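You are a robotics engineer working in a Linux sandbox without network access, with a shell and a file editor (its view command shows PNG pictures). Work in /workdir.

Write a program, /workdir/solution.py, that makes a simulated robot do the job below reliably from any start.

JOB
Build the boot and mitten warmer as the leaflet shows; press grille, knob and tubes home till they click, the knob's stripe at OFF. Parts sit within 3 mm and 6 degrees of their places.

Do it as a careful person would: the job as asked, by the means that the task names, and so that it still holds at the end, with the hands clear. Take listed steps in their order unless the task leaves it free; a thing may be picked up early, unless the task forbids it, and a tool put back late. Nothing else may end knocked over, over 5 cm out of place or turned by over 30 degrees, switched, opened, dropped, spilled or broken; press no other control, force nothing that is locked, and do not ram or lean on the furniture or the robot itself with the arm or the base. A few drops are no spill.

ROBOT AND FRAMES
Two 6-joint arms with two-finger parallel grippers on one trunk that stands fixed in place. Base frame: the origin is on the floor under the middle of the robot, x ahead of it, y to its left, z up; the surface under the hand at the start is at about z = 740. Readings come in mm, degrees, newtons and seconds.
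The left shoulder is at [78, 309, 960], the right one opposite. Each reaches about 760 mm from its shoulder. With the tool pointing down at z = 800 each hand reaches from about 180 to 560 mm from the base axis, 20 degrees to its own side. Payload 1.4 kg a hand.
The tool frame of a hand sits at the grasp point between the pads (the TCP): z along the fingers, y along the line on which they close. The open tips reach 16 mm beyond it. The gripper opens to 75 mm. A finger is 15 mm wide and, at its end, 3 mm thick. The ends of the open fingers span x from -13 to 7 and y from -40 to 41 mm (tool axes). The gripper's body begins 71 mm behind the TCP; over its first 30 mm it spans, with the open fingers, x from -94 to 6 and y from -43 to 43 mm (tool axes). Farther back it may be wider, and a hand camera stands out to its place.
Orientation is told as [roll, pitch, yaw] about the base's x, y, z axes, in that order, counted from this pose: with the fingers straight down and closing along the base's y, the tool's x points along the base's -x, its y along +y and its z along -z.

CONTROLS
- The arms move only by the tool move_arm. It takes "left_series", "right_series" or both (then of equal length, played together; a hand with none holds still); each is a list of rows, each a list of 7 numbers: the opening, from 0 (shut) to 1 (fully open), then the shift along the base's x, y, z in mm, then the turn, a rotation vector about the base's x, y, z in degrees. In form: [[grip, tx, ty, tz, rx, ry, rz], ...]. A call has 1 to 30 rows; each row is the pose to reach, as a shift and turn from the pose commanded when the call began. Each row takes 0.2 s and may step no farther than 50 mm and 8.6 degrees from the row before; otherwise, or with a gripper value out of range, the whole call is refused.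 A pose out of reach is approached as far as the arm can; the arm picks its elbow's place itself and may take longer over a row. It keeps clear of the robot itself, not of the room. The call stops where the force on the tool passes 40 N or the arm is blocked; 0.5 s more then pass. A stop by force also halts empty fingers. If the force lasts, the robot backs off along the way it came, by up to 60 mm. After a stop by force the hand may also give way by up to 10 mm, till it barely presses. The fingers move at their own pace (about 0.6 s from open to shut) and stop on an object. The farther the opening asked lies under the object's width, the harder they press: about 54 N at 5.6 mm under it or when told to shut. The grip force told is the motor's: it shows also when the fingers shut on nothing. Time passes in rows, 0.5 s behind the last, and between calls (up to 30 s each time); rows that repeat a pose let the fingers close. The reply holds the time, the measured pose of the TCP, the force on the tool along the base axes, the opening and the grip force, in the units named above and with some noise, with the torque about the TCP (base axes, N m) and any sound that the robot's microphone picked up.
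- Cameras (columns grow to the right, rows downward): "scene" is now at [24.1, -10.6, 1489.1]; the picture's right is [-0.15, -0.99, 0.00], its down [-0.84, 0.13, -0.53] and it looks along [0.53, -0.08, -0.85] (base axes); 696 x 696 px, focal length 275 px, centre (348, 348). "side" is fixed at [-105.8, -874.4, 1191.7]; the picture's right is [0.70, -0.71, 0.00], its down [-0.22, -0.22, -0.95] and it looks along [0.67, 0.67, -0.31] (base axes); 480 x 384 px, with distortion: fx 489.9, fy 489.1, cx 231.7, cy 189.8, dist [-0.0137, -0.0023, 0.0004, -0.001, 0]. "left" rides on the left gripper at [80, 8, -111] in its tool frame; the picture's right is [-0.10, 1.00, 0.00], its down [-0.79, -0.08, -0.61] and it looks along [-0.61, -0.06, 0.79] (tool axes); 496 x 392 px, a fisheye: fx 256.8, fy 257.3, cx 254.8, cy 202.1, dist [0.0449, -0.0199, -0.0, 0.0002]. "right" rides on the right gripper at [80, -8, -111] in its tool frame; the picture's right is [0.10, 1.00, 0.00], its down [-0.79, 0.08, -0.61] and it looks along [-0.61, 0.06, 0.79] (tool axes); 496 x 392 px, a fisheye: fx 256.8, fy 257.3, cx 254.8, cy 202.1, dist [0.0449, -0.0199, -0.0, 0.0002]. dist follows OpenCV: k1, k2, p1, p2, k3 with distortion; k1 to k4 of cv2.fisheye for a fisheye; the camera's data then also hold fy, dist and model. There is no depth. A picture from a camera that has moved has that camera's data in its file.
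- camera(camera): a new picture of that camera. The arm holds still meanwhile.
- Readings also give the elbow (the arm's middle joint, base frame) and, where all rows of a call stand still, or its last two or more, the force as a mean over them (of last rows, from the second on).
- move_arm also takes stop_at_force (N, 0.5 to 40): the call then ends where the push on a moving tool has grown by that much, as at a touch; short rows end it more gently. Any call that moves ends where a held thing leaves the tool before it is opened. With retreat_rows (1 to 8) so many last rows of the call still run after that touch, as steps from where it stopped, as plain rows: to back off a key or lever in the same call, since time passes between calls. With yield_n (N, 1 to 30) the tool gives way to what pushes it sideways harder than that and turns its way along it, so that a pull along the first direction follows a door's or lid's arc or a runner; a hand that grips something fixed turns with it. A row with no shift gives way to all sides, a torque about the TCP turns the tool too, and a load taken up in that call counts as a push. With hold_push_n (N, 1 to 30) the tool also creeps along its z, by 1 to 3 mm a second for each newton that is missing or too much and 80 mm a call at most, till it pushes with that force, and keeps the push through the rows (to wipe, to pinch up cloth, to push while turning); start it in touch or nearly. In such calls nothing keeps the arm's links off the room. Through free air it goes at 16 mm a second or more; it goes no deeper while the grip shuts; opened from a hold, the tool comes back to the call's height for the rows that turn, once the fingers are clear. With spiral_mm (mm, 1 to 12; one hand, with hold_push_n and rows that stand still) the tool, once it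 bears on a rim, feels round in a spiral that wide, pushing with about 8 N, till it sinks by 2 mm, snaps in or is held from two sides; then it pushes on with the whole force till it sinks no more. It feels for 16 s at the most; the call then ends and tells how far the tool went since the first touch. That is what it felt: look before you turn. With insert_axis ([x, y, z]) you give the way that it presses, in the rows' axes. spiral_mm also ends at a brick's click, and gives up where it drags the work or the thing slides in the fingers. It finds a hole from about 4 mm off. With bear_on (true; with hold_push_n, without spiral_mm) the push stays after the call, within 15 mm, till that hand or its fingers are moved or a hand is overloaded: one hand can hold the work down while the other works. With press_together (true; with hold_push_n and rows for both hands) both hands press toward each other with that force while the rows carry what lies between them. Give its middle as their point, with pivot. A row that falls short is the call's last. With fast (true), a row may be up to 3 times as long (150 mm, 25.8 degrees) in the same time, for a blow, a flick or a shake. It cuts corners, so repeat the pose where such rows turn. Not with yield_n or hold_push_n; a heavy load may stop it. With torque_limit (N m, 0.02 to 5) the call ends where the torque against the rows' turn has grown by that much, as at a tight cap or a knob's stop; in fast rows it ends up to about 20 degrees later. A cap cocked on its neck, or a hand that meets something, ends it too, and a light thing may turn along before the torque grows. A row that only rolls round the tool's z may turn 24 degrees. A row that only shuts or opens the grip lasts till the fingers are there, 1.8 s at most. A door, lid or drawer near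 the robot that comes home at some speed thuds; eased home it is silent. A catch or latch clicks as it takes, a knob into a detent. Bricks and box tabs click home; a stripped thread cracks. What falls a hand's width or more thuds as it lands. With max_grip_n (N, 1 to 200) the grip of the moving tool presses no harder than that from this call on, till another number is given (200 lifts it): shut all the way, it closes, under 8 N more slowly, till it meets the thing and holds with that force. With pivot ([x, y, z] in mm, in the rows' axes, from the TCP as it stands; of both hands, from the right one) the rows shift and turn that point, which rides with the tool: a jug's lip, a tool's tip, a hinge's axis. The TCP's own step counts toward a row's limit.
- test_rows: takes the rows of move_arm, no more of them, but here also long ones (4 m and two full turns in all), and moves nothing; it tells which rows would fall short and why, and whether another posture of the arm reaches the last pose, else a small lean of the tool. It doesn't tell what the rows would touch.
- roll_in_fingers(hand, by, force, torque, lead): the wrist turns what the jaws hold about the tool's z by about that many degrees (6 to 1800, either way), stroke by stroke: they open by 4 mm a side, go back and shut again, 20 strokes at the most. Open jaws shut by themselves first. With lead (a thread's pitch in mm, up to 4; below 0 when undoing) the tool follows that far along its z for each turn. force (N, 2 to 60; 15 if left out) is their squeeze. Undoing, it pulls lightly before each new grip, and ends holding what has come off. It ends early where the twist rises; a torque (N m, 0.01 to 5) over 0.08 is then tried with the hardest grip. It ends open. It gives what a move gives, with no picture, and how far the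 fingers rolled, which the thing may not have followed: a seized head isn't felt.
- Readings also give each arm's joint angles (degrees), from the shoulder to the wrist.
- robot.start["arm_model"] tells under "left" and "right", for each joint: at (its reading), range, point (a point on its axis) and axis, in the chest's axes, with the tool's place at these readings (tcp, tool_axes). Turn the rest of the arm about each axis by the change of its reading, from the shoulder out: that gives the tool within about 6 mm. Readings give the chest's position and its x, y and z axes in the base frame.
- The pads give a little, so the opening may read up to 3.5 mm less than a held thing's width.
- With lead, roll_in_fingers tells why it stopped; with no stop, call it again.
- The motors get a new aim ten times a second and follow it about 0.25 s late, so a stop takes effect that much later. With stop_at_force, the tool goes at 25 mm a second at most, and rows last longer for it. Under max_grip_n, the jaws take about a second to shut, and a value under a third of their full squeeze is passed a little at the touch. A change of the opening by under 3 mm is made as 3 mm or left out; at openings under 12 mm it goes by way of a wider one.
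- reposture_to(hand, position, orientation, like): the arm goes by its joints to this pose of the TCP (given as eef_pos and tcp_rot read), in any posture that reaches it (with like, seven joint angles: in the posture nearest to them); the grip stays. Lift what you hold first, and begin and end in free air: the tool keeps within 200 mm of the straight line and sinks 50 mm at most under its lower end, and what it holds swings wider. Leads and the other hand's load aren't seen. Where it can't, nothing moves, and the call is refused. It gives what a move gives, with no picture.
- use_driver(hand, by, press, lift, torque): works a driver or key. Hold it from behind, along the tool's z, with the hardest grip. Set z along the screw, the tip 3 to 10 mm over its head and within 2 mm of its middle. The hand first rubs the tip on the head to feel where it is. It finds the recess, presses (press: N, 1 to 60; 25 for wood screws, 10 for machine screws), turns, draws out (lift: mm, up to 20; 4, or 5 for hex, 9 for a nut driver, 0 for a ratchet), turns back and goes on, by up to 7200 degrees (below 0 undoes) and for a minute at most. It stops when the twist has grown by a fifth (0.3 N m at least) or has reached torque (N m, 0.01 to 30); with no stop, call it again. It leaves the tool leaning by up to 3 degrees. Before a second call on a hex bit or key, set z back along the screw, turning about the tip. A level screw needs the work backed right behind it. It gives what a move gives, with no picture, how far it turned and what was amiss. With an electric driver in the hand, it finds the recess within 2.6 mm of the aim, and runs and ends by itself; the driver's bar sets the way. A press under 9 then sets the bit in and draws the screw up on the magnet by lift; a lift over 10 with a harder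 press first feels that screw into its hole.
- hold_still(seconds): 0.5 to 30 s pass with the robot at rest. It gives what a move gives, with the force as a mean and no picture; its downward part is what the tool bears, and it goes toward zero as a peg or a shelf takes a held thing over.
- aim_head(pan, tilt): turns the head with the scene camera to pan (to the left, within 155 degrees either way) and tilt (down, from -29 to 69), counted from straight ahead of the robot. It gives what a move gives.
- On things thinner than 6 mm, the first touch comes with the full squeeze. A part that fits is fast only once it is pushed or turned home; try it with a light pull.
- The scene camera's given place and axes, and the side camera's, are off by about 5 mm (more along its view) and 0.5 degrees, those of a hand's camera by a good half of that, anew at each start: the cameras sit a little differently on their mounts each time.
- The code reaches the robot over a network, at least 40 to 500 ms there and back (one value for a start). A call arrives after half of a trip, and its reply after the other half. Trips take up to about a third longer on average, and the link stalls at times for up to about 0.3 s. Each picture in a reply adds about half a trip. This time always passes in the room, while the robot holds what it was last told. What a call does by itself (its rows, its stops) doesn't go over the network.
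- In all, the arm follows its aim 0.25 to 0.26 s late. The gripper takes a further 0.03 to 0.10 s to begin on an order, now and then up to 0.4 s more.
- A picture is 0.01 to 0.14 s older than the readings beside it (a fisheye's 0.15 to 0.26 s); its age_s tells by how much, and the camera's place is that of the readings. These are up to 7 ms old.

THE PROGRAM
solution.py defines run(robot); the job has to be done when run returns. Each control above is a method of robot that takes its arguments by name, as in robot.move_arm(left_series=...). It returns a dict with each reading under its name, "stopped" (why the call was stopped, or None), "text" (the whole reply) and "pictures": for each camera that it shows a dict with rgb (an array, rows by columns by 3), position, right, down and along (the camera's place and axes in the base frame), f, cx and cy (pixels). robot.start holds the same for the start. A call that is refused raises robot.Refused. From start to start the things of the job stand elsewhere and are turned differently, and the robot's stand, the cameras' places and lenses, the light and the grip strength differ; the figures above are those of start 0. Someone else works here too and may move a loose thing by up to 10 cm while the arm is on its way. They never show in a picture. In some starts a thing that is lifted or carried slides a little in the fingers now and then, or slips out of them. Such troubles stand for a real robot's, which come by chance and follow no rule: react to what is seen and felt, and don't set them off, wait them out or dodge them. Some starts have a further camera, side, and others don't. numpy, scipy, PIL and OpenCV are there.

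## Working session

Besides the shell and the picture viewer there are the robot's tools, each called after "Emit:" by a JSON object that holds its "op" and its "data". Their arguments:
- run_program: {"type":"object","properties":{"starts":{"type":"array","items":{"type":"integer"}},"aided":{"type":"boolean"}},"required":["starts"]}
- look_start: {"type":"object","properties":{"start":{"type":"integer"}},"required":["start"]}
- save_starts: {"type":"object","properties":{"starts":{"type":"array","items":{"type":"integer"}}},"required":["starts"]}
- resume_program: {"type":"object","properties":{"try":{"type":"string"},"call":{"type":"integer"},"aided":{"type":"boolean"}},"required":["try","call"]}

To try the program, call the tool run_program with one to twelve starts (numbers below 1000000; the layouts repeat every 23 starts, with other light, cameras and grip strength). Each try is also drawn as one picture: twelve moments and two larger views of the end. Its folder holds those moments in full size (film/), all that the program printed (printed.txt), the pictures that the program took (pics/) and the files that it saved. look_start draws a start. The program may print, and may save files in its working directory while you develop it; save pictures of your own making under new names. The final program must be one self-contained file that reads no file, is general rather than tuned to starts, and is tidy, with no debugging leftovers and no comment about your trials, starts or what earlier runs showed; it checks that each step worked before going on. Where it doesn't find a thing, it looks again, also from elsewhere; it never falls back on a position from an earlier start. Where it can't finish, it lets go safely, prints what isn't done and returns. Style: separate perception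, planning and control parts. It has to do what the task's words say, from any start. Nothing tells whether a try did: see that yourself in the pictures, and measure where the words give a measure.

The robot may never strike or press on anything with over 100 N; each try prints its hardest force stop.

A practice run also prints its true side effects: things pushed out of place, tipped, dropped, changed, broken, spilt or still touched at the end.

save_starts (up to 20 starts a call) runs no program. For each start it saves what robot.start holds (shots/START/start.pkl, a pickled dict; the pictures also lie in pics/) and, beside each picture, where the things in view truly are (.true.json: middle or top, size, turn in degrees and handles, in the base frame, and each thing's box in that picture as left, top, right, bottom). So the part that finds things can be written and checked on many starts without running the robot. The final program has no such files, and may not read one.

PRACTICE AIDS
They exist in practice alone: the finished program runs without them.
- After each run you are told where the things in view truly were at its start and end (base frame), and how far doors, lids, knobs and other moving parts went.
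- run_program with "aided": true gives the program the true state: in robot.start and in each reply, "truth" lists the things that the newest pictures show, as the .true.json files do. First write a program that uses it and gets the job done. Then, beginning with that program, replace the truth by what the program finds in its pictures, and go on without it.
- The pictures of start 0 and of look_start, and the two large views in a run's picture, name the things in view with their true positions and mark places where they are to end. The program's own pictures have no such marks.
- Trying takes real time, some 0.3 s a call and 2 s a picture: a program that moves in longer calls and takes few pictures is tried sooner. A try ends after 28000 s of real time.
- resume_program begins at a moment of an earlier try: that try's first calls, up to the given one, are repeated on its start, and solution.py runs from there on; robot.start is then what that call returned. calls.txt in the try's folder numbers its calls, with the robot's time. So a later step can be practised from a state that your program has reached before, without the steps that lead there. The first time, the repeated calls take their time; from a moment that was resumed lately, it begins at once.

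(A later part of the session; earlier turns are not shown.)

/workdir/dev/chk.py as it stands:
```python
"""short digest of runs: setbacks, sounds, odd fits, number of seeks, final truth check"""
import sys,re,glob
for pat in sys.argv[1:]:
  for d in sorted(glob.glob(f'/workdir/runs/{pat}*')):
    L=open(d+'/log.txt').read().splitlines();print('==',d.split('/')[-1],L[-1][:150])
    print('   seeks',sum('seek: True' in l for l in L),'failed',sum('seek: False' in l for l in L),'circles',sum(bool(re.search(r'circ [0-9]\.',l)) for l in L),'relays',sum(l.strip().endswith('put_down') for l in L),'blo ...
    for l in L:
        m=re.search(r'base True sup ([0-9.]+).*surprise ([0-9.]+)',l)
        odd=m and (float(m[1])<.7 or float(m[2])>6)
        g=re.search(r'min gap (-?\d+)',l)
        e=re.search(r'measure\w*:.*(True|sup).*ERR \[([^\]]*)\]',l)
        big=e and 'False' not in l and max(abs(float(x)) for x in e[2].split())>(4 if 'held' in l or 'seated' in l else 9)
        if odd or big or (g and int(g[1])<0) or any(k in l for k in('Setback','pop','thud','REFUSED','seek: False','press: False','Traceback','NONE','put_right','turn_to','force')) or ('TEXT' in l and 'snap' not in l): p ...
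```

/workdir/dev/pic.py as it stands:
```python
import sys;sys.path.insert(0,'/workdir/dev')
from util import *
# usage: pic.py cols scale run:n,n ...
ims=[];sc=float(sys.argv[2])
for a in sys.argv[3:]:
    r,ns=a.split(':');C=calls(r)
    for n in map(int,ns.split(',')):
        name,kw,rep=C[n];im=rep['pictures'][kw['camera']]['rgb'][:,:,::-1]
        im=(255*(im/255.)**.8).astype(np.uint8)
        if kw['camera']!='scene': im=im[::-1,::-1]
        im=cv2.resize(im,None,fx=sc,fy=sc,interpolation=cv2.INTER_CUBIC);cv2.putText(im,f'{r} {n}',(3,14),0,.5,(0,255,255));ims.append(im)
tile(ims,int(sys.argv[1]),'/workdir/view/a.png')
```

Emit:
{"op": "run_program", "data": {"starts": [62,58,44,55], "aided": true}}

```text
start 62: the program ran to its end; ended at 961 s after 447 calls; force stops 0; side effects: none; picture: runs/024_start62/film.png
truly, at the start (base frame, mm): blower base middle [565.0, -71.0, 773.0], turned 1.0 degrees; fan impeller middle [377.0, 75.0, 753.0], turned 103.0 degrees; charcoal cartridge middle [366.0, -75.0, 760.0], turned -96.0 degrees; charcoal cartridge middle [358.0, -352.0, 760.0], turned 130.0 degrees; boot nozzle middle [435.0, -432.0, 774.0], turned -151.0 degrees; mitten nozzle middle [569.0, -188.0, 779.0], turned -61.0 degrees; mitten nozzle middle [501.0, -212.0, 779.0], turned 30.0 degrees; boot nozzle middle [430.0, -257.0, 774.0], turned -119.0 degrees; long air tube middle [771.0, 236.0, 756.0], turned -58.0 degrees; short air tube middle [548.0, 219.0, 763.0], turned 147.0 degrees; short air tube middle [698.0, 57.0, 756.0], turned 147.0 degrees; long air tube middle [544.0, 269.0, 762.0], turned -104.0 degrees; fan grille middle [443.0, 365.0, 750.0], turned 98.0 degrees; timer knob middle [721.0, -369.0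, 749.0], turned 64.0 degrees; nozzle rack middle [550.0, -370.0, 749.0], turned -90.0 degrees; tube board middle [630.0, 254.0, 753.0], turned -111.0 degrees
truly, at the end (base frame, mm): blower base middle [565.0, -69.0, 773.0], turned 1.0 degrees; fan impeller middle [471.0, -105.0, 788.0], turned 90.0 degrees; charcoal cartridge middle [602.0, -102.0, 795.0], turned -117.0 degrees; charcoal cartridge middle [546.0, -103.0, 795.0], turned 3.0 degrees; boot nozzle middle [676.0, -29.0, 927.0], turned -126.0 degrees; mitten nozzle middle [602.0, -31.0, 886.0], turned -136.0 degrees; mitten nozzle middle [528.0, -32.0, 886.0], turned -44.0 degrees; boot nozzle middle [454.0, -33.0, 927.0], turned -51.0 degrees; long air tube middle [676.0, -29.0, 843.0], turned 65.0 degrees; short air tube middle [528.0, -32.0, 820.0], turned 91.0 degrees; short air tube middle [602.0, -30.0, 820.0], turned 14.0 degrees; long air tube middle [454.0, -33.0, 843.0], turned -14.0 degrees; fan grille middle [471.0, -105.0, 799.0], turned 24.0 degrees; timer knob middle [671.0, -101.0, 805.0], turned 0.0 degrees
[310 681s] Setback: something is in the fingers' way.
[396 869s] Setback: something is in the fingers' way.
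[404 884s] Setback: something is in the fingers' way.
[412 898s] Setback: something is in the fingers' way.
[420 912s] Setback: something is in the fingers' way.
[440 949s] Setback: the knob is not at OFF.
[447 961s] UNDONE [] real 1308s cpu 61s pics 117

start 58: the program ran to its end; ended at 785 s after 366 calls; force stops 0; side effects: none; picture: runs/024_start58/film.png
truly, at the start (base frame, mm): blower base middle [574.0, -66.0, 773.0], turned -47.0 degrees; fan impeller middle [453.0, 174.0, 753.0], turned -171.0 degrees; charcoal cartridge middle [365.0, 35.0, 760.0], turned -74.0 degrees; charcoal cartridge middle [353.0, -459.0, 760.0], turned -45.0 degrees; boot nozzle middle [357.0, -347.0, 774.0], turned 122.0 degrees; mitten nozzle middle [596.0, -570.0, 779.0], turned 8.0 degrees; mitten nozzle middle [430.0, -309.0, 779.0], turned -44.0 degrees; boot nozzle middle [437.0, -398.0, 774.0], turned 63.0 degrees; long air tube middle [658.0, 535.0, 756.0], turned 66.0 degrees; short air tube middle [693.0, 219.0, 756.0], turned 157.0 degrees; short air tube middle [520.0, 218.0, 756.0], turned 2.0 degrees; long air tube middle [685.0, 306.0, 762.0], turned -111.0 degrees; fan grille middle [426.0, 262.0, 750.0], turned 108.0 degrees; timer knob middle [361.0, -554.0, 749.0], turned -68.0 degrees; nozzle rack middle [550.0, -370.0, 749.0], turned -90.0 degrees; tube board middle [592.0, 270.0, 753.0], turned -101.0 degrees
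truly, at the end (base frame, mm): blower base middle [574.0, -66.0, 773.0], turned -47.0 degrees; fan impeller middle [484.0, -19.0, 788.0], turned 14.0 degrees; charcoal cartridge middle [573.0, -115.0, 795.0], turned -151.0 degrees; charcoal cartridge middle [535.0, -75.0, 795.0], turned -160.0 degrees; boot nozzle middle [677.0, -123.0, 927.0], turned 112.0 degrees; mitten nozzle middle [627.0, -68.0, 886.0], turned 97.0 degrees; mitten nozzle middle [576.0, -14.0, 886.0], turned 89.0 degrees; boot nozzle middle [527.0, 41.0, 927.0], turned 173.0 degrees; long air tube middle [677.0, -122.0, 843.0], turned -114.0 degrees; short air tube middle [627.0, -68.0, 820.0], turned -125.0 degrees; short air tube middle [577.0, -14.0, 820.0], turned -2.0 degrees; long air tube middle [527.0, 41.0, 843.0], turned -8.0 degrees; fan grille middle [484.0, -20.0, 799.0], turned -89.0 degrees; timer knob middle [620.0, -167.0, 805.0], turned -48.0 degrees
[366 785s] UNDONE [] real 1081s cpu 44s pics 97

start 44: the program ran to its end; ended at 807 s after 380 calls; force stops 0; side effects: none; picture: runs/024_start44/film.png
truly, at the start (base frame, mm): blower base middle [468.0, 27.0, 773.0], turned -89.0 degrees; fan impeller middle [366.0, 244.0, 753.0], turned 126.0 degrees; charcoal cartridge middle [408.0, -286.0, 760.0], turned 120.0 degrees; charcoal cartridge middle [368.0, -209.0, 760.0], turned 153.0 degrees; boot nozzle middle [510.0, -431.0, 774.0], turned 22.0 degrees; mitten nozzle middle [458.0, -214.0, 779.0], turned 103.0 degrees; mitten nozzle middle [632.0, -355.0, 779.0], turned 157.0 degrees; boot nozzle middle [411.0, -456.0, 774.0], turned -68.0 degrees; long air tube middle [386.0, 456.0, 756.0], turned -180.0 degrees; short air tube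 middle [498.0, 267.0, 762.0], turned 48.0 degrees; short air tube middle [627.0, 210.0, 762.0], turned -132.0 degrees; long air tube middle [709.0, 362.0, 756.0], turned -17.0 degrees; fan grille middle [366.0, 358.0, 750.0], turned 93.0 degrees; timer knob middle [578.0, -476.0, 749.0], turned 158.0 degrees; tube board middle [569.0, 341.0, 753.0], turned -93.0 degrees; nozzle rack middle [550.0, -270.0, 749.0], turned -90.0 degrees
truly, at the end (base frame, mm): blower base middle [468.0, 27.0, 773.0], turned -89.0 degrees; fan impeller middle [432.0, 122.0, 788.0], turned 128.0 degrees; charcoal cartridge middle [434.0, 47.0, 795.0], turned 127.0 degrees; charcoal cartridge middle [434.0, -10.0, 795.0], turned 4.0 degrees; boot nozzle middle [504.0, 139.0, 927.0], turned 14.0 degrees; mitten nozzle middle [507.0, -9.0, 886.0], turned 171.0 degrees; mitten nozzle middle [505.0, 65.0, 886.0], turned -119.0 degrees; boot nozzle middle [507.0, -84.0, 927.0], turned 22.0 degrees; long air tube middle [504.0, 139.0, 843.0], turned 15.0 degrees; short air tube middle [506.0, -9.0, 820.0], turned 20.0 degrees; short air tube middle [505.0, 65.0, 820.0], turned 145.0 degrees; long air tube middle [507.0, -83.0, 843.0], turned 179.0 degrees; fan grille middle [433.0, 122.0, 799.0], turned 116.0 degrees; timer knob middle [435.0, -78.0, 805.0], turned -88.0 degrees
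[380 807s] UNDONE [] real 1178s cpu 43s pics 99

start 55: the program ran to its end; ended at 890 s after 379 calls; force stops 0; side effects: none; picture: runs/024_start55/film.png
truly, at the start (base frame, mm): blower base middle [547.0, -76.0, 773.0], turned -93.0 degrees; fan impeller middle [408.0, -107.0, 753.0], turned -18.0 degrees; charcoal cartridge middle [722.0, -227.0, 760.0], turned -108.0 degrees; charcoal cartridge middle [450.0, -487.0, 760.0], turned -6.0 degrees; boot nozzle middle [474.0, -382.0, 774.0], turned -150.0 degrees; mitten nozzle middle [453.0, -291.0, 779.0], turned 48.0 degrees; mitten nozzle middle [386.0, -396.0, 779.0], turned -75.0 degrees; boot nozzle middle [794.0, -370.0, 774.0], turned 26.0 degrees; long air tube middle [495.0, 311.0, 756.0], turned 23.0 degrees; short air tube middle [538.0, 194.0, 763.0], turned -74.0 degrees; short air tube middle [512.0, 133.0, 756.0], turned 54.0 degrees; long air tube middle [617.0, 302.0, 768.0], turned 63.0 degrees; fan grille middle [411.0, 195.0, 750.0], turned -44.0 degrees; timer knob middle [460.0, -540.0, 749.0], turned 45.0 degrees; nozzle rack middle [600.0, -370.0, 749.0], turned -90.0 degrees; tube board middle [600.0, 246.0, 753.0], turned -94.0 degrees
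truly, at the end (base frame, mm): blower base middle [546.0, -77.0, 773.0], turned -93.0 degrees; fan impeller middle [517.0, 20.0, 788.0], turned 46.0 degrees; charcoal cartridge middle [514.0, -55.0, 795.0], turned -149.0 degrees; charcoal cartridge middle [510.0, -111.0, 795.0], turned 36.0 degrees; boot nozzle middle [578.0, -190.0, 927.0], turned -175.0 degrees; mitten nozzle middle [586.0, -42.0, 886.0], turned 82.0 degrees; mitten nozzle middle [582.0, -116.0, 886.0], turned 66.0 degrees; boot nozzle middle [590.0, 32.0, 927.0], turned 108.0 degrees; long air tube middle [590.0, 32.0, 843.0], turned -134.0 degrees; short air tube middle [582.0, -116.0, 820.0], turned 174.0 degrees; short air tube middle [586.0, -42.0, 820.0], turned 48.0 degrees; long air tube middle [578.0, -190.0, 843.0], turned 99.0 degrees; fan grille middle [517.0, 20.0, 799.0], turned -24.0 degrees; timer knob middle [507.0, -180.0, 805.0], turned -92.0 degrees
[379 890s] UNDONE [] real 1168s cpu 39s pics 97
```

```bash
cd /workdir && python dev/chk.py 024
```

```text
== 024_start44 [380   807] UNDONE [] real 1178s cpu 43s pics 99
   seeks 13 failed 1 circles 8 relays 2 blocked 0
   [ 15    35]  measure: long tube True sup 0.57 vis 0.34 moved 2.8mm 6.7d [387.7 423.5 757. ] lean 89 ERR [ -0.1 -36.8   1. ] tilt est 89 true 90 
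   [ 34    67]  measure: long tube True sup 0.67 vis 0.63 moved 2.5mm 9.5d [387.5 423.  754.5] lean 97 ERR [ -0.1 -36.3  -1.5] tilt est 83 true 90 
   [ 41    78]   route: left 68 min gap -1 
   [115   228]   measure_held: sup 0.81 vis 0.53 moved 5.6mm 18.3d at [-6.3  0.2 22.8] ax 23.3 -0.5 ERR [ 3.1 -5.7 -2.2] tilt est 18 true 1 
   [118   232]   measure_held: sup 0.75 vis 0.53 moved 0.0mm 0.1d at [-6.3  0.1 22.9] ax 23.4 -0.6 ERR [ 1.5 -4.5 -4. ] tilt est 0 true 19 
   [124   251]   seek: False 
   [126   254]   measure_held: sup 0.83 vis 0.53 moved 0.4mm 0.7d at [-6.1  0.5 22.7] ax 23.3 -1.3 ERR [ 2.3 -5.1 -4.2] tilt est 0 true 19 
   [248   516]  measure: long tube True sup 0.53 vis 1.00 moved 4.4mm 6.3d [385.8 427.  753.8] lean 91 ERR [ -2.1 -31.8  -2.2] tilt est 89 true 90 
   [250   522]   measure: long tube True sup 0.61 vis 1.00 moved 2.0mm 0.3d [387.5 427.9 753.6] lean 89 ERR [ -0.4 -30.9  -2.4] tilt est 89 true 90 
   [252   523]   measure: long tube True sup 0.59 vis 1.00 moved 3.9mm 0.8d [386.2 431.6 753.9] lean 90 ERR [ -1.7 -27.2  -2.1] tilt est 90 true 90 
   [254   525]   measure: long tube True sup 0.60 vis 1.00 moved 2.0mm 1.0d [387.1 432.5 755.4] lean 90 ERR [ -0.8 -26.3  -0.6] tilt est 90 true 90 
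   [256   528]   measure: long tube True sup 0.63 vis 1.00 moved 4.6mm 1.4d [387.5 437.  754.7] lean 90 ERR [ -0.5 -21.8  -1.3] tilt est 90 true 90 
   [259   535]  measure: long tube True sup 0.69 vis 0.89 moved 1.2mm 8.4d [386.3 437.  755.2] lean 91 ERR [ -1.6 -21.8  -0.8] tilt est 89 true 90 
   [350   744]   TEXT move_arm None pop
   [354   748] put_right 
   [366   778]  press: False 
   [372   790]  press: False 
== 024_start55 [379   890] UNDONE [] real 1168s cpu 39s pics 97
   seeks 13 failed 0 circles 6 relays 3 blocked 4
   [244   571]  measure: long tube True sup 0.61 vis 0.82 moved 15.0mm 4.0d [657.3 288.1 757.9] lean 85 ERR [ 34.5 -18.  -10.1] tilt est 85 true 90 
   [275   642]  measure_held: sup 0.85 vis 0.77 moved 0.9mm 0.4d at [-0.6  0.5  9.1] ax 36.1 -0.3 ERR [-1.1  4.1  0.5] tilt est 90 true 90 
== 024_start58 [366   785] UNDONE [] real 1081s cpu 44s pics 97
   seeks 13 failed 0 circles 3 relays 3 blocked 3
   [294   629]  measure_held: sup 0.85 vis 0.79 moved 1.8mm 0.6d at [-9.1  0.3 22.2] ax 42.5 0.2 ERR [-4.5  2.1  3.5] tilt est 90 true 90 
== 024_start62 [447   961] UNDONE [] real 1308s cpu 61s pics 117
   seeks 13 failed 0 circles 7 relays 3 blocked 5
   [108   231] put_right 
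   [115   244]  turn_to_off 
   [193   414]   measure: short tube True sup 0.68 vis 1.00 moved 17.1mm 1.3d [684.6  55.1 757.1] lean 90 ERR [-12.9   0.8   1.1] tilt est 90 true 90 
   [310   681] Setback: something is in the fingers' way.
   [384   844]   TEXT move_arm None pop
   [389   851] put_right 
   [392   860]  route: left 64 min gap -7 
   [396   869] Setback: something is in the fingers' way.
   [397   870] put_right 
   [400   874]  route: left 65 min gap -5 
   [404   884] Setback: something is in the fingers' way.
   [405   885] put_right 
   [408   889]  route: left 63 min gap -6 
   [412   898] Setback: something is in the fingers' way.
   [413   899] put_right 
   [416   903]  route: left 64 min gap -6 
   [420   912] Setback: something is in the fingers' way.
   [421   913] put_right 
   [424   917]  route: left 64 min gap -7 
   [440   949] Setback: the knob is not at OFF.
   [440   949] put_right 
```

```bash
cd /workdir && rng(){ awk -v a=$2 -v b=$3 '{n=substr($0,2,3)+0; if(n>=a&&n<=b)print}' runs/$1/log.txt | cut -c1-185; }; rng 024_start44 335 380; echo; rng 024_start62 372 447
```

```text
[335   710]   look: right base True sup 0.90 vis 0.42 moved 0.8mm 0.2d surprise 1.0 
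[335   710]   measure_seated: boot nozzle True sup 0.71 vis 0.83 moved 1.0mm 0.2d lean 0.3 ERR [ 0.8 -0.1  0.3] tilt est 0 true 0 
[335   710] supply ======== boot nozzle (real 1015s, 90 pics)
[335   710]  next_move: boot nozzle right cost 3.0 sure True from [ 510. -429.  775.] lean 46 roll 1 to (-111.0, 38.0) lean 45 hold -0 open 57 
[337   714]  look: right base False  
[337   714]  measure: boot nozzle True sup 0.88 vis 1.00 moved 3.3mm 1.5d [ 508.3 -428.2  777.5] lean 1 ERR [0.3 0.9 3.5] tilt est 1 true 0 
[337   714]  measure: rack True sup 0.96 vis 0.42 moved 1.8mm 0.0d [ 549.9 -267.1  758. ] lean 0  
[337   714]  next_move: boot nozzle right cost 3.0 sure True from [ 508. -428.  778.] lean 44 roll 0 to (-111.0, 38.0) lean 45 hold -0 open 57 
[340   720]  look: right base False  
[340   720]  measure: boot nozzle True sup 0.73 vis 1.00 moved 3.2mm 2.5d [ 509.6 -428.1  774.6] lean 2 ERR [1.6 1.1 0.6] tilt est 2 true 0 
[342   725]  grip: width 44.1 at [0.8 0.  8.1] ax -45.0 -0.0 
[344   727]  look: right base False  
[344   727]  measure_held: sup 0.85 vis 0.58 moved 1.3mm 0.3d at [-0.1 -0.3  7.2] ax -44.8 0.2 ERR [1.6 2.  0.6] tilt est 2 true 0 
[344   727]  fit 
[344   727]   route: right 131 min gap 15 
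[347   735]   look: right base False  
[347   735]   measure_held: sup 0.86 vis 0.59 moved 1.2mm 0.6d at [ 0.4 -0.1  6.9] ax -45.6 0.3 ERR [-0.5 -0.5 -0.4] tilt est 1 true 2 
[347   735]   measure_seated: long tube True sup 0.83 vis 0.57 moved 0.7mm 0.5d lean 0.5 ERR [-0.5 -0.8 -0.5] tilt est 1 true 0 
[349   740]   steer: aim [0. 0.] F 0.8 h -5.0 circ 0 -> [-0.4 -0.  -4.1] w 44.1 
[350   744]   TEXT move_arm None pop
[350   744]   steer: aim [-0.4 -0. ] F 1.8 h -17.0 circ 0 -> [ -0.8   0.3 -16.8] w 44.1 
[350   744]   seek: True 
[351   745]   TEXT move_arm None snap
[353   748]   let_go:  
[354   748]   look: right base False  
[354   748]   measure_seated: boot nozzle True sup 0.69 vis 0.78 moved 1.8mm 0.5d lean 0.5 ERR [-1.1 -1.3  0.3] tilt est 1 true 0 
[354   748] put_right 
[354   748]  righting_move: long tube left cost 3.9 sure True from [506. 141. 842.] lean 42 roll -0 to (-111.0, 38.0) lean 42 hold 0 open 44 
[354   748]  route: right 128 min gap 6 
[357   757]  look: left base True sup 0.84 vis 0.26 moved 3.2mm 0.2d surprise 2.2 
[357   757]  measure_seated: long tube None sup 0.00 vis 0.07 moved 0.8mm 0.7d lean 0.5 ERR [-0.5 -0.8 -0.5] tilt est 1 true 0 
[360   763]  look: left base False  
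[360   763]  measure_seated: long tube None sup 0.00 vis 0.00 moved 0.0mm 0.0d lean 0.0 ERR [ 0.6 -2.1 -0.5] tilt est 0 true 0 
[362   768]  grip: width 30.4 at [-0.7  0.   8.5] ax 42.1 0.0 
[363   770]  steer: aim [0. 0.] F 2 h -20.8 circ 0 -> [  0.2  -0.7 -20.7] w 30.4 
[364   773]  steer: aim [ 0.2 -0.7] F 21.0 h -20.7 circ 0 -> [  0.6  -0.8 -19.5] w 30.4 
[365   776]  steer: aim [ 0.2 -0.7] F 27.0 h -20.7 circ 0 -> [ -0.7  -0.5 -20.2] w 30.4 
[366   778]  steer: aim [ 0.2 -0.7] F 0 h -20.7 circ 0 -> [ -0.6  -1.8 -20.8] w 30.4 
[366   778]  press: False 
[369   782]  grip: width 30.4 at [-1.6 -0.   6.8] ax 42.5 -0.0 
[370   785]  steer: aim [0. 0.] F 21.0 h -20.0 circ 0 -> [  0.5   0.9 -18.8] w 30.4 
[371   788]  steer: aim [0. 0.] F 27.0 h -20.0 circ 0 -> [ -1.    1.1 -19.8] w 30.4 
[372   790]  steer: aim [0. 0.] F 0 h -20.0 circ 0 -> [  0.1  -0.7 -19.2] w 30.4 
[372   790]  press: False 
[373   793]  steer: aim [ 0.1 -0.7] F -4 h -19.2 circ 0 -> [ -0.5  -0.8 -20.4] w 30.4 
[374   795]  steer: aim [ 0.1 -0.7] F 0 h -19.2 circ 0 -> [ -0.6  -0.9 -19.6] w 30.4 
[374   795]  resists_pull: True 
[376   798]  let_go:  
[377   798]  look: left base False  
[377   798]  measure_seated: long tube None sup 0.00 vis 0.00 moved 0.0mm 0.0d lean 0.0 ERR [ 0.1 -0.4 -0.5] tilt est 0 true 0 
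[377   798] inspect 
[377   798]  route: left 130 min gap 21 
[379   803]  look: left base True sup 0.91 vis 0.60 moved 2.4mm 0.1d surprise 1.8 
[379   803]  measure_seated: impeller None sup 0.00 vis 0.00 moved 0.0mm 0.0d lean 0.0 ERR [ 0.3 -0.6 -0. ] tilt est 0 true 0 
[379   803]  measure_seated: grille True sup 0.90 vis 0.72 moved 0.2mm 0.0d lean 0.0 ERR [-0.7 -0.6  0.5] tilt est 0 true 0 
[379   803]  measure_seated: knob True sup 0.98 vis 1.00 moved 0.3mm 0.1d lean 0.0 ERR [ 0.8 -0.6  0.5] tilt est 0 true 0 yaw err -0.1 
[379   803]  measure_seated: cartridge True sup 0.77 vis 0.54 moved 0.6mm 0.1d lean 0.0 ERR [ 0.6  0.4 -0. ] tilt est 0 true 0 
[379   803]  measure_seated: cartridge True sup 0.72 vis 0.54 moved 0.6mm 0.2d lean 0.0 ERR [-0.3 -0.6 -0. ] tilt est 0 true 0 
[379   803]  measure_seated: short tube True sup 0.68 vis 0.29 moved 0.0mm 0.2d lean 0.2 ERR [ 0.6 -0.4  0. ] tilt est 0 true 0 
[379   803]  measure_seated: short tube True sup 0.58 vis 0.29 moved 0.4mm 0.2d lean 0.2 ERR [ 0.4 -0.8 -0. ] tilt est 0 true 0 
[379   803]  measure_seated: mitten nozzle True sup 0.87 vis 0.73 moved 0.9mm 0.2d lean 0.3 ERR [ 0.1 -0.5  1. ] tilt est 0 true 0 
[379   803]  measure_seated: mitten nozzle True sup 0.98 vis 0.48 moved 0.4mm 0.2d lean 0.4 ERR [-0.6 -1.2  1. ] tilt est 0 true 0 
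[379   803]  measure_seated: long tube True sup 0.86 vis 0.38 moved 0.1mm 0.3d lean 0.3 ERR [ 1.  -0.3 -0.5] tilt est 0 true 0 
[379   803]  measure_seated: long tube True sup 0.84 vis 0.38 moved 0.1mm 0.0d lean 0.0 ERR [ 0.1 -0.4 -0.5] tilt est 0 true 0 
[379   803]  measure_seated: boot nozzle True sup 0.93 vis 0.20 moved 0.6mm 0.1d lean 0.5 ERR [-1.1 -1.3  0.3] tilt est 1 true 0 
[379   803]  measure_seated: boot nozzle True sup 0.89 vis 0.75 moved 0.7mm 0.3d lean 0.3 ERR [ 0.8 -0.1  0.3] tilt est 0 true 0 
[379   803] clear_hands 
[380   807] UNDONE [] real 1178s cpu 43s pics 99

[372   818]  look: right base False  
[372   818]  measure: boot nozzle True sup 0.84 vis 1.00 moved 1.3mm 0.1d [ 434.  -435.3  775.5] lean 0 ERR [ 2.  -2.4  1.5] tilt est 0 true 0 
[372   818]  measure: rack True sup 0.95 vis 0.71 moved 0.6mm 0.1d [ 550.8 -374.4  758. ] lean 0  
[372   818]  next_move: boot nozzle right cost 3.8 sure True from [ 434. -435.  775.] lean 55 roll 0 to (111.0, 38.0) lean 55 hold -0 open 57 
[375   825]  look: right base False  
[375   825]  measure: boot nozzle True sup 0.82 vis 1.00 moved 0.9mm 0.4d [ 434.6 -435.8  775.9] lean 0 ERR [ 2.6 -2.9  1.9] tilt est 0 true 0 
[377   830]  grip: width 44.5 at [-0.6  0.   7.7] ax -55.0 0.0 
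[379   832]  look: right base False  
[379   832]  measure_held: sup 0.86 vis 0.61 moved 0.7mm 0.7d at [-1.1 -0.3  8.2] ax -55.6 0.3 ERR [ 3.3 -1.2  0.8] tilt est 1 true 0 
[379   832]  fit 
[379   832]   route: right 110 min gap 15 
[382   838]   look: right base False  
[382   838]   measure_held: sup 0.86 vis 0.61 moved 0.8mm 0.1d at [-1.  -0.   8.5] ax -54.9 -0.1 ERR [ 1.9  0.1 -1.8] tilt est 0 true 0 
[382   838]   measure_seated: long tube True sup 0.94 vis 0.69 moved 1.6mm 0.5d lean 0.5 ERR [ 0.2 -1.4 -1.2] tilt est 0 true 0 
[384   844]   TEXT move_arm None pop
[384   844]   steer: aim [0. 0.] F 0.8 h -5.0 circ 0 -> [-2.7 -1.5 -8.9] w 44.5 
[385   846]   steer: aim [-2.7 -1.5] F 1.8 h -17.0 circ 0 -> [ -1.2  -2.1 -16.7] w 44.5 
[385   846]   seek: True 
[388   851]   let_go:  
[389   851]   look: right base False  
[389   851]   measure_seated: boot nozzle True sup 0.70 vis 0.76 moved 1.0mm 0.3d lean 0.5 ERR [-0.1 -1.  -1.4] tilt est 0 true 0 
[389   851] put_right 
[389   851]  righting_move: long tube left cost 27.0 sure True from [673. -33. 842.] lean 72 roll 0 to (111.0, 38.0) lean 72 hold 0 open 44 
[389   851]  route: right 108 min gap 6 
[392   860]  look: left base True sup 0.88 vis 0.46 moved 2.0mm 0.1d surprise 2.1 
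[392   860]  measure_seated: long tube True sup 0.87 vis 0.69 moved 1.1mm 1.0d lean 1.0 ERR [-0.4  0.8 -1.5] tilt est 1 true 0 
[392   860]  route: left 64 min gap -7 
[395   865]  look: left base False  
[395   865]  measure_seated: long tube True sup 0.84 vis 0.78 moved 1.8mm 0.6d lean 0.6 ERR [-0.9  0.3 -0.2] tilt est 1 true 0 
[396   869] Setback: something is in the fingers' way.
[396   869] clear_hands 
[397   870] put_right 
[397   870]  righting_move: long tube left cost 35.1 sure True from [675. -33. 842.] lean 72 roll 0 to (111.0, 38.0) lean 72 hold 0 open 44 
[400   874]  look: left base True sup 0.99 vis 0.39 moved 2.8mm 0.3d surprise 3.4 
[400   874]  measure_seated: long tube True sup 0.79 vis 0.65 moved 0.6mm 0.2d lean 0.2 ERR [-0.  -0.5 -1.5] tilt est 0 true 0 
[400   874]  route: left 65 min gap -5 
[403   880]  look: left base False  
[403   880]  measure_seated: long tube True sup 0.88 vis 0.78 moved 1.1mm 0.7d lean 0.7 ERR [-0.3  0.5 -0.8] tilt est 1 true 0 
[404   884] Setback: something is in the fingers' way.
[404   884] clear_hands 
[405   885] put_right 
[405   885]  righting_move: long tube left cost 43.1 sure True from [674. -34. 842.] lean 72 roll 0 to (111.0, 38.0) lean 72 hold 0 open 44 
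[405   885]  route: left 55 min gap 1 
[408   889]  look: left base True sup 0.91 vis 0.46 moved 1.8mm 0.2d surprise 2.3 
[408   889]  measure_seated: long tube True sup 0.92 vis 0.70 moved 0.6mm 0.5d lean 0.5 ERR [ 0.   0.5 -1.5] tilt est 1 true 0 
[408   889]  route: left 63 min gap -6 
[411   894]  look: left base True sup 0.82 vis 0.24 moved 1.4mm 0.2d surprise 2.5 
[411   894]  measure_seated: long tube True sup 0.76 vis 0.79 moved 1.2mm 0.5d lean 0.5 ERR [ 0.1  0.6 -0.6] tilt est 1 true 0 
[412   898] Setback: something is in the fingers' way.
[412   898] clear_hands 
[413   899] put_right 
[413   899]  righting_move: long tube left cost 51.0 sure True from [674. -35. 842.] lean 72 roll 0 to (111.0, 38.0) lean 72 hold 0 open 44 
[413   899]  route: left 54 min gap 1 
[416   903]  look: left base True sup 0.91 vis 0.45 moved 1.9mm 0.0d surprise 2.6 
[416   903]  measure_seated: long tube True sup 0.88 vis 0.79 moved 1.4mm 0.6d lean 0.6 ERR [ 0.5 -0.9 -0.3] tilt est 1 true 0 
[416   903]  route: left 64 min gap -6 
[419   908]  look: left base False  
[419   908]  measure_seated: long tube True sup 0.83 vis 0.79 moved 1.8mm 0.5d lean 0.5 ERR [ 1.2  1.2 -0.6] tilt est 1 true 0 
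[420   912] Setback: something is in the fingers' way.
[420   912] clear_hands 
[421   913] put_right 
[421   913]  righting_move: long tube left cost 59.0 sure True from [674. -35. 842.] lean 72 roll -0 to (111.0, 38.0) lean 72 hold 0 open 44 
[421   913]  route: left 55 min gap 1 
[424   917]  look: left base True sup 0.91 vis 0.48 moved 1.0mm 0.1d surprise 1.6 
[424   917]  measure_seated: long tube True sup 0.86 vis 0.76 moved 2.3mm 1.4d lean 1.4 ERR [-0.5  1.2  0.2] tilt est 1 true 0 
[424   917]  route: left 64 min gap -7 
[427   922]  look: left base False  
[427   922]  measure_seated: long tube True sup 0.80 vis 0.78 moved 0.6mm 0.3d lean 0.3 ERR [ 0.9 -0.1 -1.4] tilt est 0 true 0 
[430   929]  grip: width 30.4 at [-3.5  0.   7.3] ax -71.9 -0.0 
[431   931]  steer: aim [0. 0.] F 2 h -19.7 circ 0 -> [  0.   -0.8 -19.5] w 30.4 
[432   934]  TEXT move_arm stopped in row 11 (left hand): the arm was blocked; the commanded pose is now the measured one snap
[434   936]  steer: aim [ 0.  -0.8] F 0 h -19.5 circ 0 -> [  0.4   0.4 -21.6] w 30.4 
[434   936]  press: True 
[436   940]  let_go:  
[437   940]  look: left base False  
[437   940]  measure_seated: long tube True sup 0.83 vis 0.78 moved 2.6mm 1.0d lean 1.0 ERR [ 0.1  2.4 -0.2] tilt est 1 true 0 
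[437   940] inspect 
[437   940]  route: left 125 min gap 4 
[440   949]  look: right base True sup 0.96 vis 0.30 moved 3.6mm 0.3d surprise 2.9 
[440   949]  measure_seated: impeller None sup 0.00 vis 0.00 moved 0.0mm 0.0d lean 0.0 ERR [-0.4  0.3  0. ] tilt est 0 true 0 
[440   949]  measure_seated: grille True sup 1.00 vis 1.00 moved 0.4mm 0.3d lean 0.0 ERR [-0.4  0.3  0.5] tilt est 0 true 0 
[440   949]  measure_seated: knob True sup 0.80 vis 0.93 moved 0.6mm 0.2d lean 0.0 ERR [-0.4 -0.2  0.5] tilt est 0 true 0 yaw err 6.1 
[440   949]  measure_seated: cartridge True sup 0.81 vis 0.53 moved 0.6mm 0.1d lean 0.0 ERR [-0.4 -0.4  0. ] tilt est 0 true 0 
[440   949]  measure_seated: cartridge True sup 0.77 vis 0.53 moved 0.8mm 0.2d lean 0.0 ERR [-0.4 -0.3  0. ] tilt est 0 true 0 
[440   949]  measure_seated: short tube True sup 0.66 vis 0.47 moved 1.4mm 0.9d lean 0.9 ERR [-1.6 -0.7 -0.4] tilt est 1 true 0 
[440   949]  measure_seated: short tube True sup 0.77 vis 0.50 moved 1.3mm 0.8d lean 0.8 ERR [-1.7 -1.  -0.4] tilt est 1 true 0 
[440   949]  measure_seated: mitten nozzle True sup 1.00 vis 0.25 moved 0.4mm 0.1d lean 0.1 ERR [-0.8  0.6  1. ] tilt est 0 true 0 
[440   949]  measure_seated: mitten nozzle True sup 0.94 vis 0.38 moved 0.3mm 0.2d lean 0.3 ERR [-0.8  0.1  1. ] tilt est 0 true 0 
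[440   949]  measure_seated: long tube True sup 0.88 vis 0.65 moved 0.1mm 0.1d lean 0.1 ERR [-0.7  0.1 -0.5] tilt est 0 true 0 
[440   949]  measure_seated: long tube True sup 0.87 vis 0.66 moved 0.5mm 0.1d lean 0.1 ERR [-1.   0.4 -0.5] tilt est 0 true 0 
[440   949]  measure_seated: boot nozzle True sup 0.72 vis 0.56 moved 0.6mm 0.1d lean 0.2 ERR [-0.3 -0.3  0.3] tilt est 0 true 0 
[440   949]  measure_seated: boot nozzle None sup 0.88 vis 0.18 moved 0.8mm 0.2d lean 0.5 ERR [-1.1 -2.  -0.4] tilt est 0 true 0 
[440   949] Setback: the knob is not at OFF.
[440   949] clear_hands 
[440   949] put_right 
[440   949]  righting_move: knob right cost 5.7 sure True from [ 670. -105.  806.] lean 50 roll 0 to (105.0, -34.0) lean 50 hold 7 open 43 
[442   953]  look: right base True sup 0.84 vis 0.48 moved 1.4mm 0.3d surprise 2.5 
[442   953]  measure_seated: knob True sup 0.97 vis 1.00 moved 0.7mm 0.2d lean 0.0 ERR [-0.4 -0.2  0.5] tilt est 0 true 0 yaw err -0.5 
[442   953] inspect 
[444   955]  look: right base True sup 0.90 vis 0.50 moved 1.2mm 0.3d surprise 2.6 
[444   955]  measure_seated: impeller None sup 0.00 vis 0.00 moved 0.0mm 0.0d lean 0.0 ERR [-0.4  0.3  0. ] tilt est 0 true 0 
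[444   955]  measure_seated: grille True sup 1.00 vis 0.90 moved 0.4mm 0.1d lean 0.0 ERR [-0.4  0.3  0.5] tilt est 0 true 0 
[444   955]  measure_seated: knob None sup 0.88 vis 0.35 moved 0.5mm 0.1d lean 0.0 ERR [-0.4 -0.2  0.5] tilt est 0 true 0 yaw err -0.5 
[446   957]  look: right base True sup 0.85 vis 0.40 moved 2.1mm 0.4d surprise 4.0 
[446   957]  measure_seated: knob True sup 0.97 vis 1.00 moved 0.9mm 0.1d lean 0.0 ERR [-0.4 -0.2  0.5] tilt est 0 true 0 yaw err -0.3 
[446   957]  measure_seated: cartridge True sup 0.74 vis 0.55 moved 0.9mm 0.2d lean 0.0 ERR [-0.4 -0.4  0. ] tilt est 0 true 0 
[446   957]  measure_seated: cartridge True sup 0.71 vis 0.57 moved 0.9mm 0.2d lean 0.0 ERR [-0.4 -0.3  0. ] tilt est 0 true 0 
[446   957]  measure_seated: short tube True sup 0.58 vis 0.20 moved 0.9mm 0.5d lean 0.5 ERR [ 0.  -0.3  0. ] tilt est 0 true 0 
[446   957]  measure_seated: short tube True sup 0.61 vis 0.26 moved 0.9mm 0.2d lean 0.2 ERR [-0.4 -1.2 -0. ] tilt est 0 true 0 
[446   957]  measure_seated: mitten nozzle True sup 0.86 vis 0.80 moved 0.6mm 0.3d lean 0.1 ERR [-0.8  0.6  1. ] tilt est 0 true 0 
[446   957]  measure_seated: mitten nozzle True sup 0.90 vis 0.86 moved 0.8mm 0.5d lean 0.3 ERR [-0.8  0.1  1. ] tilt est 0 true 0 
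[446   957]  measure_seated: long tube None sup 0.50 vis 0.19 moved 0.6mm 0.3d lean 0.1 ERR [-0.7  0.1 -0.5] tilt est 0 true 0 
[446   957]  measure_seated: long tube None sup 0.76 vis 0.18 moved 0.0mm 0.3d lean 0.1 ERR [-1.   0.4 -0.5] tilt est 0 true 0 
[446   957]  measure_seated: boot nozzle None sup 0.45 vis 0.17 moved 1.0mm 0.4d lean 0.2 ERR [-0.3 -0.3  0.3] tilt est 0 true 0 
[446   957]  measure_seated: boot nozzle True sup 0.84 vis 0.76 moved 1.9mm 0.5d lean 0.5 ERR [-1.1 -2.  -0.4] tilt est 0 true 0 
[446   957] clear_hands 
[447   961] UNDONE [] real 1308s cpu 61s pics 117
```

```bash
cd /workdir && for r in 020_start1 024_start44 024_start55 024_start58 024_start62; do echo == $r; awk '/=====/{k=$0; sub(/.*======== /,"",k); sub(/ \(.*/,"",k)} /next_move/{m=$0; sub(/.* to /,"",m)} (k~/nozzle/)&&/steer|pop/{s=$0; sub(/.*steer: /,"",s); if(k!=p||m!=pm)printf "\n%s %s :", k, substr(m,1,24); p=k; pm=m; sub(/aim \[[^]]*\]/,"",s); sub(/ w .*/,"",s); printf " |%s", s}' runs/$r/log.txt; echo; done | sed 's/  */ /g' | cut -c1-330; python dev/pic.py 3 0.9 024_start62:382,395,403
```

```text
== 020_start1

mitten nozzle (37.0, 38.0) lean 10 hol : | F 0.8 h -5.0 circ 0 -> [ 0.8 -0.1 -5.9] | F 1.8 h -17.0 circ 0 -> [ 0.9 -0.3 -17.6]
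mitten nozzle (-37.0, 38.0) lean 30 ho : | F 0.8 h -5.0 circ 0 -> [ 0.3 0.3 -5.6] | F 1.8 h -17.0 circ 0 -> [ 0.8 0.8 -18. ]
boot nozzle (-111.0, 38.0) lean 15 h : | F 0.8 h -5.0 circ 0 -> [-0.4 0.1 -6.4] | F 1.8 h -17.0 circ 0 -> [ -0.6 0.5 -17.6]
boot nozzle (111.0, 38.0) lean 15 ho : | F 0.8 h -5.0 circ 0 -> [-1. 1.4 -9. ] | F 1.8 h -17.0 circ 0 -> [ -0.9 1.4 -17.1]
== 024_start44

mitten nozzle (37.0, 38.0) lean 25 hol : | F 0.8 h -5.0 circ 0 -> [-0.1 1. -7.1] | F 1.8 h -17.0 circ 0 -> [ -0.3 1. -18.8]
mitten nozzle (-37.0, 38.0) lean 35 ho : | F 0.8 h -5.0 circ 0 -> [ 0. 1.8 -6.9] | F 1.8 h -17.0 circ 0 -> [ 0.2 1.5 -17.4]
boot nozzle (111.0, 38.0) lean 25 ho : | F 0.8 h -5.0 circ 0 -> [ 0.2 0.4 -6.8] | F 1.8 h -17.0 circ 0 -> [ 0.4 0.4 -18.1]
boot nozzle (-111.0, 38.0) lean 45 h : | F 0.8 h -5.0 circ 0 -> [-0.4 -0. -4.1] |[350 744] TEXT move_arm None pop | F 1.8 h -17.0 circ 0 -> [ -0.8 0.3 -16.8] | F 2 h -20.8 circ 0 -> [ 0.2 -0.7 -20.7] | F 21.0 h -20.7 circ 0 -> [ 0.6 -0.8 -19.5] | F 27.0 h -20.7 circ 0 -> [ -0.7 -0.5 -20.2] | F 0 h -20.7 circ 0 -> [ -0.6 -1.8 -20
== 024_start55

mitten nozzle (-37.0, 38.0) lean 35 ho : | F 0.8 h -5.0 circ 0 -> [ 0.5 0.7 -9.5] | F 1.8 h -17.0 circ 0 -> [ 0.6 1.8 -17.8]
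mitten nozzle (37.0, 38.0) lean 30 hol : | F 0.8 h -5.0 circ 0 -> [ 0.2 1.6 -5.5] | F 1.8 h -17.0 circ 0 -> [ 0.2 2.2 -18.4]
boot nozzle (111.0, 38.0) lean 31 ho : | F 0.8 h -5.0 circ 0 -> [ -1.1 0.3 -11.8] | F 1.8 h -17.0 circ 0 -> [ -0.9 -0.3 -17.8]
boot nozzle (-111.0, 38.0) lean 40 h : | F 0.8 h -5.0 circ 0 -> [-1.1 0.4 -8.3] | F 1.8 h -17.0 circ 0 -> [ -1.3 -0.5 -17.5]
== 024_start58

mitten nozzle (-37.0, 38.0) lean 35 ho : | F 0.8 h -5.0 circ 0 -> [ 1.6 -1.4 -0.2] | F 0.8 h -5.0 circ 0.8 -> [ 0.5 1.1 -6.8] | F 1.8 h -17.0 circ 0 -> [ 0.8 1.2 -17.7]
mitten nozzle (37.0, 38.0) lean 40 hol : | F 0.8 h -5.0 circ 0 -> [-0.5 0.6 -7.8] | F 1.8 h -17.0 circ 0 -> [ -0.7 1.1 -18.1]
boot nozzle (-111.0, 38.0) lean 35 h : | F 0.8 h -5.0 circ 0 -> [ -1.1 0.2 -12.9] | F 1.8 h -17.0 circ 0 -> [ 0.2 0.1 -16.3]
boot nozzle (111.0, 38.0) lean 50 ho : | F 0.8 h -5.0 circ 0 -> [-1.1 -0.4 -8.8] | F 1.8 h -17.0 circ 0 -> [ -1. 0.9 -16.4]
== 024_start62

mitten nozzle (-37.0, 38.0) lean 30 ho : | F 0.8 h -5.0 circ 0 -> [-0. -0.1 -6. ] | F 1.8 h -17.0 circ 0 -> [ 0.1 -0.2 -18.8]
mitten nozzle (37.0, 38.0) lean 40 hol : | F 0.8 h -5.0 circ 0 -> [ 1.4 -0.2 -7.6] | F 1.8 h -17.0 circ 0 -> [ 1.9 0.3 -17.2]
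boot nozzle (-111.0, 38.0) lean 20 h : | F 0.8 h -5.0 circ 0 -> [-0.2 0.4 -5.1] | F 1.8 h -17.0 circ 0 -> [ 0.4 0.5 -17.9]
boot nozzle (111.0, 38.0) lean 55 ho : |[384 844] TEXT move_arm None pop | F 0.8 h -5.0 circ 0 -> [-2.7 -1.5 -8.9] | F 1.8 h -17.0 circ 0 -> [ -1.2 -2.1 -16.7] | F 2 h -19.7 circ 0 -> [ 0. -0.8 -19.5] | F 0 h -19.5 circ 0 -> [ 0.4 0.4 -21.6]
```

View /workdir/view/a.png

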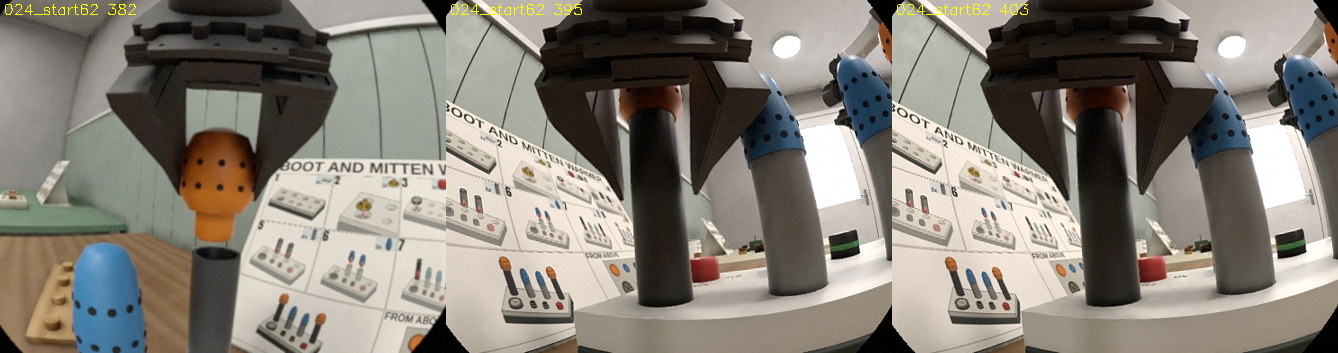

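```bash
cd /workdir && rng(){ awk -v a=$2 -v b=$3 '{n=substr($0,2,3)+0; if(n>=a&&n<=b)print}' runs/$1/log.txt | cut -c1-185; }; rng 024_start44 104 132; python - <<'EOF'
import cv2,numpy as np
R='/workdir/runs/024_start44/'
a=cv2.imread(R+'v115.jpg')[230:560,330:660];b=cv2.imread(R+'v111.jpg')[230:560,330:660]
c=cv2.imread(R+'v248.jpg');d=cv2.imread(R+'v250.jpg')
top=np.hstack([cv2.resize(x,(600,600),interpolation=cv2.INTER_CUBIC) for x in (b,a)])
bot=np.hstack([cv2.resize(x,(600,474),interpolation=cv2.INTER_AREA) for x in (c,d)])
cv2.imwrite('/workdir/view/a.png',np.vstack([top,bot]))
EOF
```

```text
[105   211]  look: right base False  
[105   211]  measure: cartridge True sup 0.94 vis 1.00 moved 1.9mm 0.1d [ 407.4 -284.4  759.4] lean 0 ERR [ 1.9 -2.1 -0.6] tilt est 0 true 0 
[105   211]  measure: mitten nozzle True sup 0.88 vis 1.00 moved 1.8mm 0.2d [ 457.1 -212.6  779.6] lean 0 ERR [ 1.4 -2.2  0.6] tilt est 0 true 0 
[105   211]  measure: rack True sup 0.99 vis 0.82 moved 4.1mm 0.0d [ 549.9 -268.5  758. ] lean 0  
[105   211]  next_move: cartridge right cost 3.2 sure True from [ 407. -284.  759.] lean 5 roll -0 to (-20.0, -34.0) lean 5 hold 17 open 37 
[108   215]  look: right base False  
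[108   215]  measure: cartridge True sup 0.94 vis 1.00 moved 2.8mm 0.7d [ 407.  -285.   756.7] lean 1 ERR [ 1.4 -2.7 -3.3] tilt est 1 true 0 
[110   220]  grip: width 24.6 at [-0.9 -0.  24.5] ax 5.0 0.0 
[112   222]  look: right base False  
[112   222]  measure_held: sup 0.99 vis 0.57 moved 1.2mm 0.7d at [-1.8  0.3 23.7] ax 5.7 -0.2 ERR [ 2.4 -3.  -2.6] tilt est 2 true 0 
[112   222]  fit 
[115   228]   look: right base True sup 0.99 vis 0.42 moved 1.7mm 0.4d surprise 2.0 
[115   228]   measure_held: sup 0.81 vis 0.53 moved 5.6mm 18.3d at [-6.3  0.2 22.8] ax 23.3 -0.5 ERR [ 3.1 -5.7 -2.2] tilt est 18 true 1 
[118   232]   look: right base True sup 0.95 vis 0.42 moved 1.2mm 0.2d surprise 1.7 
[118   232]   measure_held: sup 0.75 vis 0.53 moved 0.0mm 0.1d at [-6.3  0.1 22.9] ax 23.4 -0.6 ERR [ 1.5 -4.5 -4. ] tilt est 0 true 19 
[120   238]   steer: aim [0. 0.] F 3.0 h -1.0 circ 0 -> [ 0.8 -3.3 -6.3] w 24.6 
[121   241]   steer: aim [ 0.8 -3.3] F 4.0 h -20.0 circ 0 -> [ 1.8 -3.1 -7.8] w 24.6 
[122   244]   steer: aim [0. 0.] F 3.0 h -8.8 circ 1.1 -> [ 2.4 -4.3 -7.4] w 24.6 
[123   248]   steer: aim [0. 0.] F 3.0 h -8.8 circ 1.6 -> [ 2.6 -4.3 -7.2] w 24.6 
[124   251]   steer: aim [0. 0.] F 3.0 h -8.8 circ 2.2 -> [ 2.9 -5.2 -7.4] w 24.6 
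[124   251]   seek: False 
[125   254]   steer: aim [ 2.9 -5.2] F 0 h 12.0 circ 0 -> [ 0.8 -5.9  5.1] w 24.6 
[126   254]   look: right base True sup 0.89 vis 0.44 moved 1.0mm 0.2d surprise 2.9 
[126   254]   measure_held: sup 0.83 vis 0.53 moved 0.4mm 0.7d at [-6.1  0.5 22.7] ax 23.3 -1.3 ERR [ 2.3 -5.1 -4.2] tilt est 0 true 19 
[128   259]   steer: aim [0. 0.] F 3.0 h -1.0 circ 0 -> [ 0.1 -3.5 -4.9] w 24.6 
[129   263]   steer: aim [ 0.1 -3.5] F 4.0 h -20.0 circ 0 -> [ 1.7 -1.4 -7.4] w 24.6 
[130   266]   steer: aim [0. 0.] F 3.0 h -8.4 circ 1.1 -> [ 1.6 -2.9 -7.2] w 24.6 
[131   270]   steer: aim [0. 0.] F 3.0 h -8.4 circ 1.6 -> [ 1.4 -4.7 -7.6] w 24.6 
[132   273]   steer: aim [0. 0.] F 3.0 h -8.4 circ 2.2 -> [  2.1  -8.  -13. ] w 24.6 [ WARN:0@0.009] global loadsave.cpp:275 findDecoder imread_('/workdir/runs/024_start44/v111.jpg'): can't open/read file: check file path/integrity
Traceback (most recent call last):
  File "<stdin>", line 3, in <module>
TypeError: 'NoneType' object is not subscriptable
```

View /workdir/view/a.png

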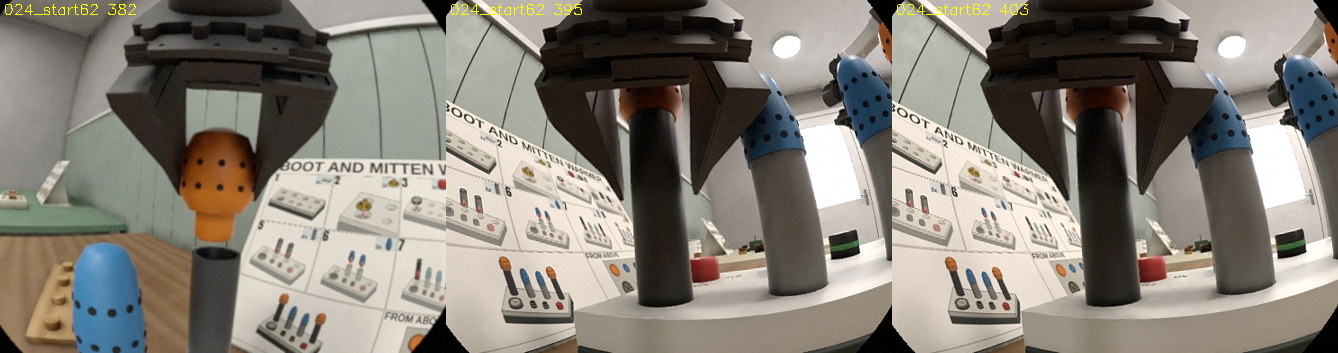

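```bash
cd /workdir && python - <<'EOF'
import cv2,numpy as np
R='/workdir/runs/024_start44/'
a=cv2.imread(R+'v115.jpg')[300:600,340:640];b=cv2.imread(R+'v112.jpg')[300:600,340:640]
c=cv2.imread(R+'v248.jpg');d=cv2.imread(R+'v250.jpg')
top=np.hstack([cv2.resize(x,(700,700),interpolation=cv2.INTER_CUBIC) for x in (b,a)])
bot=np.hstack([cv2.resize(x,(700,553),interpolation=cv2.INTER_AREA) for x in (c,d)])
cv2.imwrite('/workdir/view/a.png',np.vstack([top,bot]))
EOF
```

```text
(no output)
```

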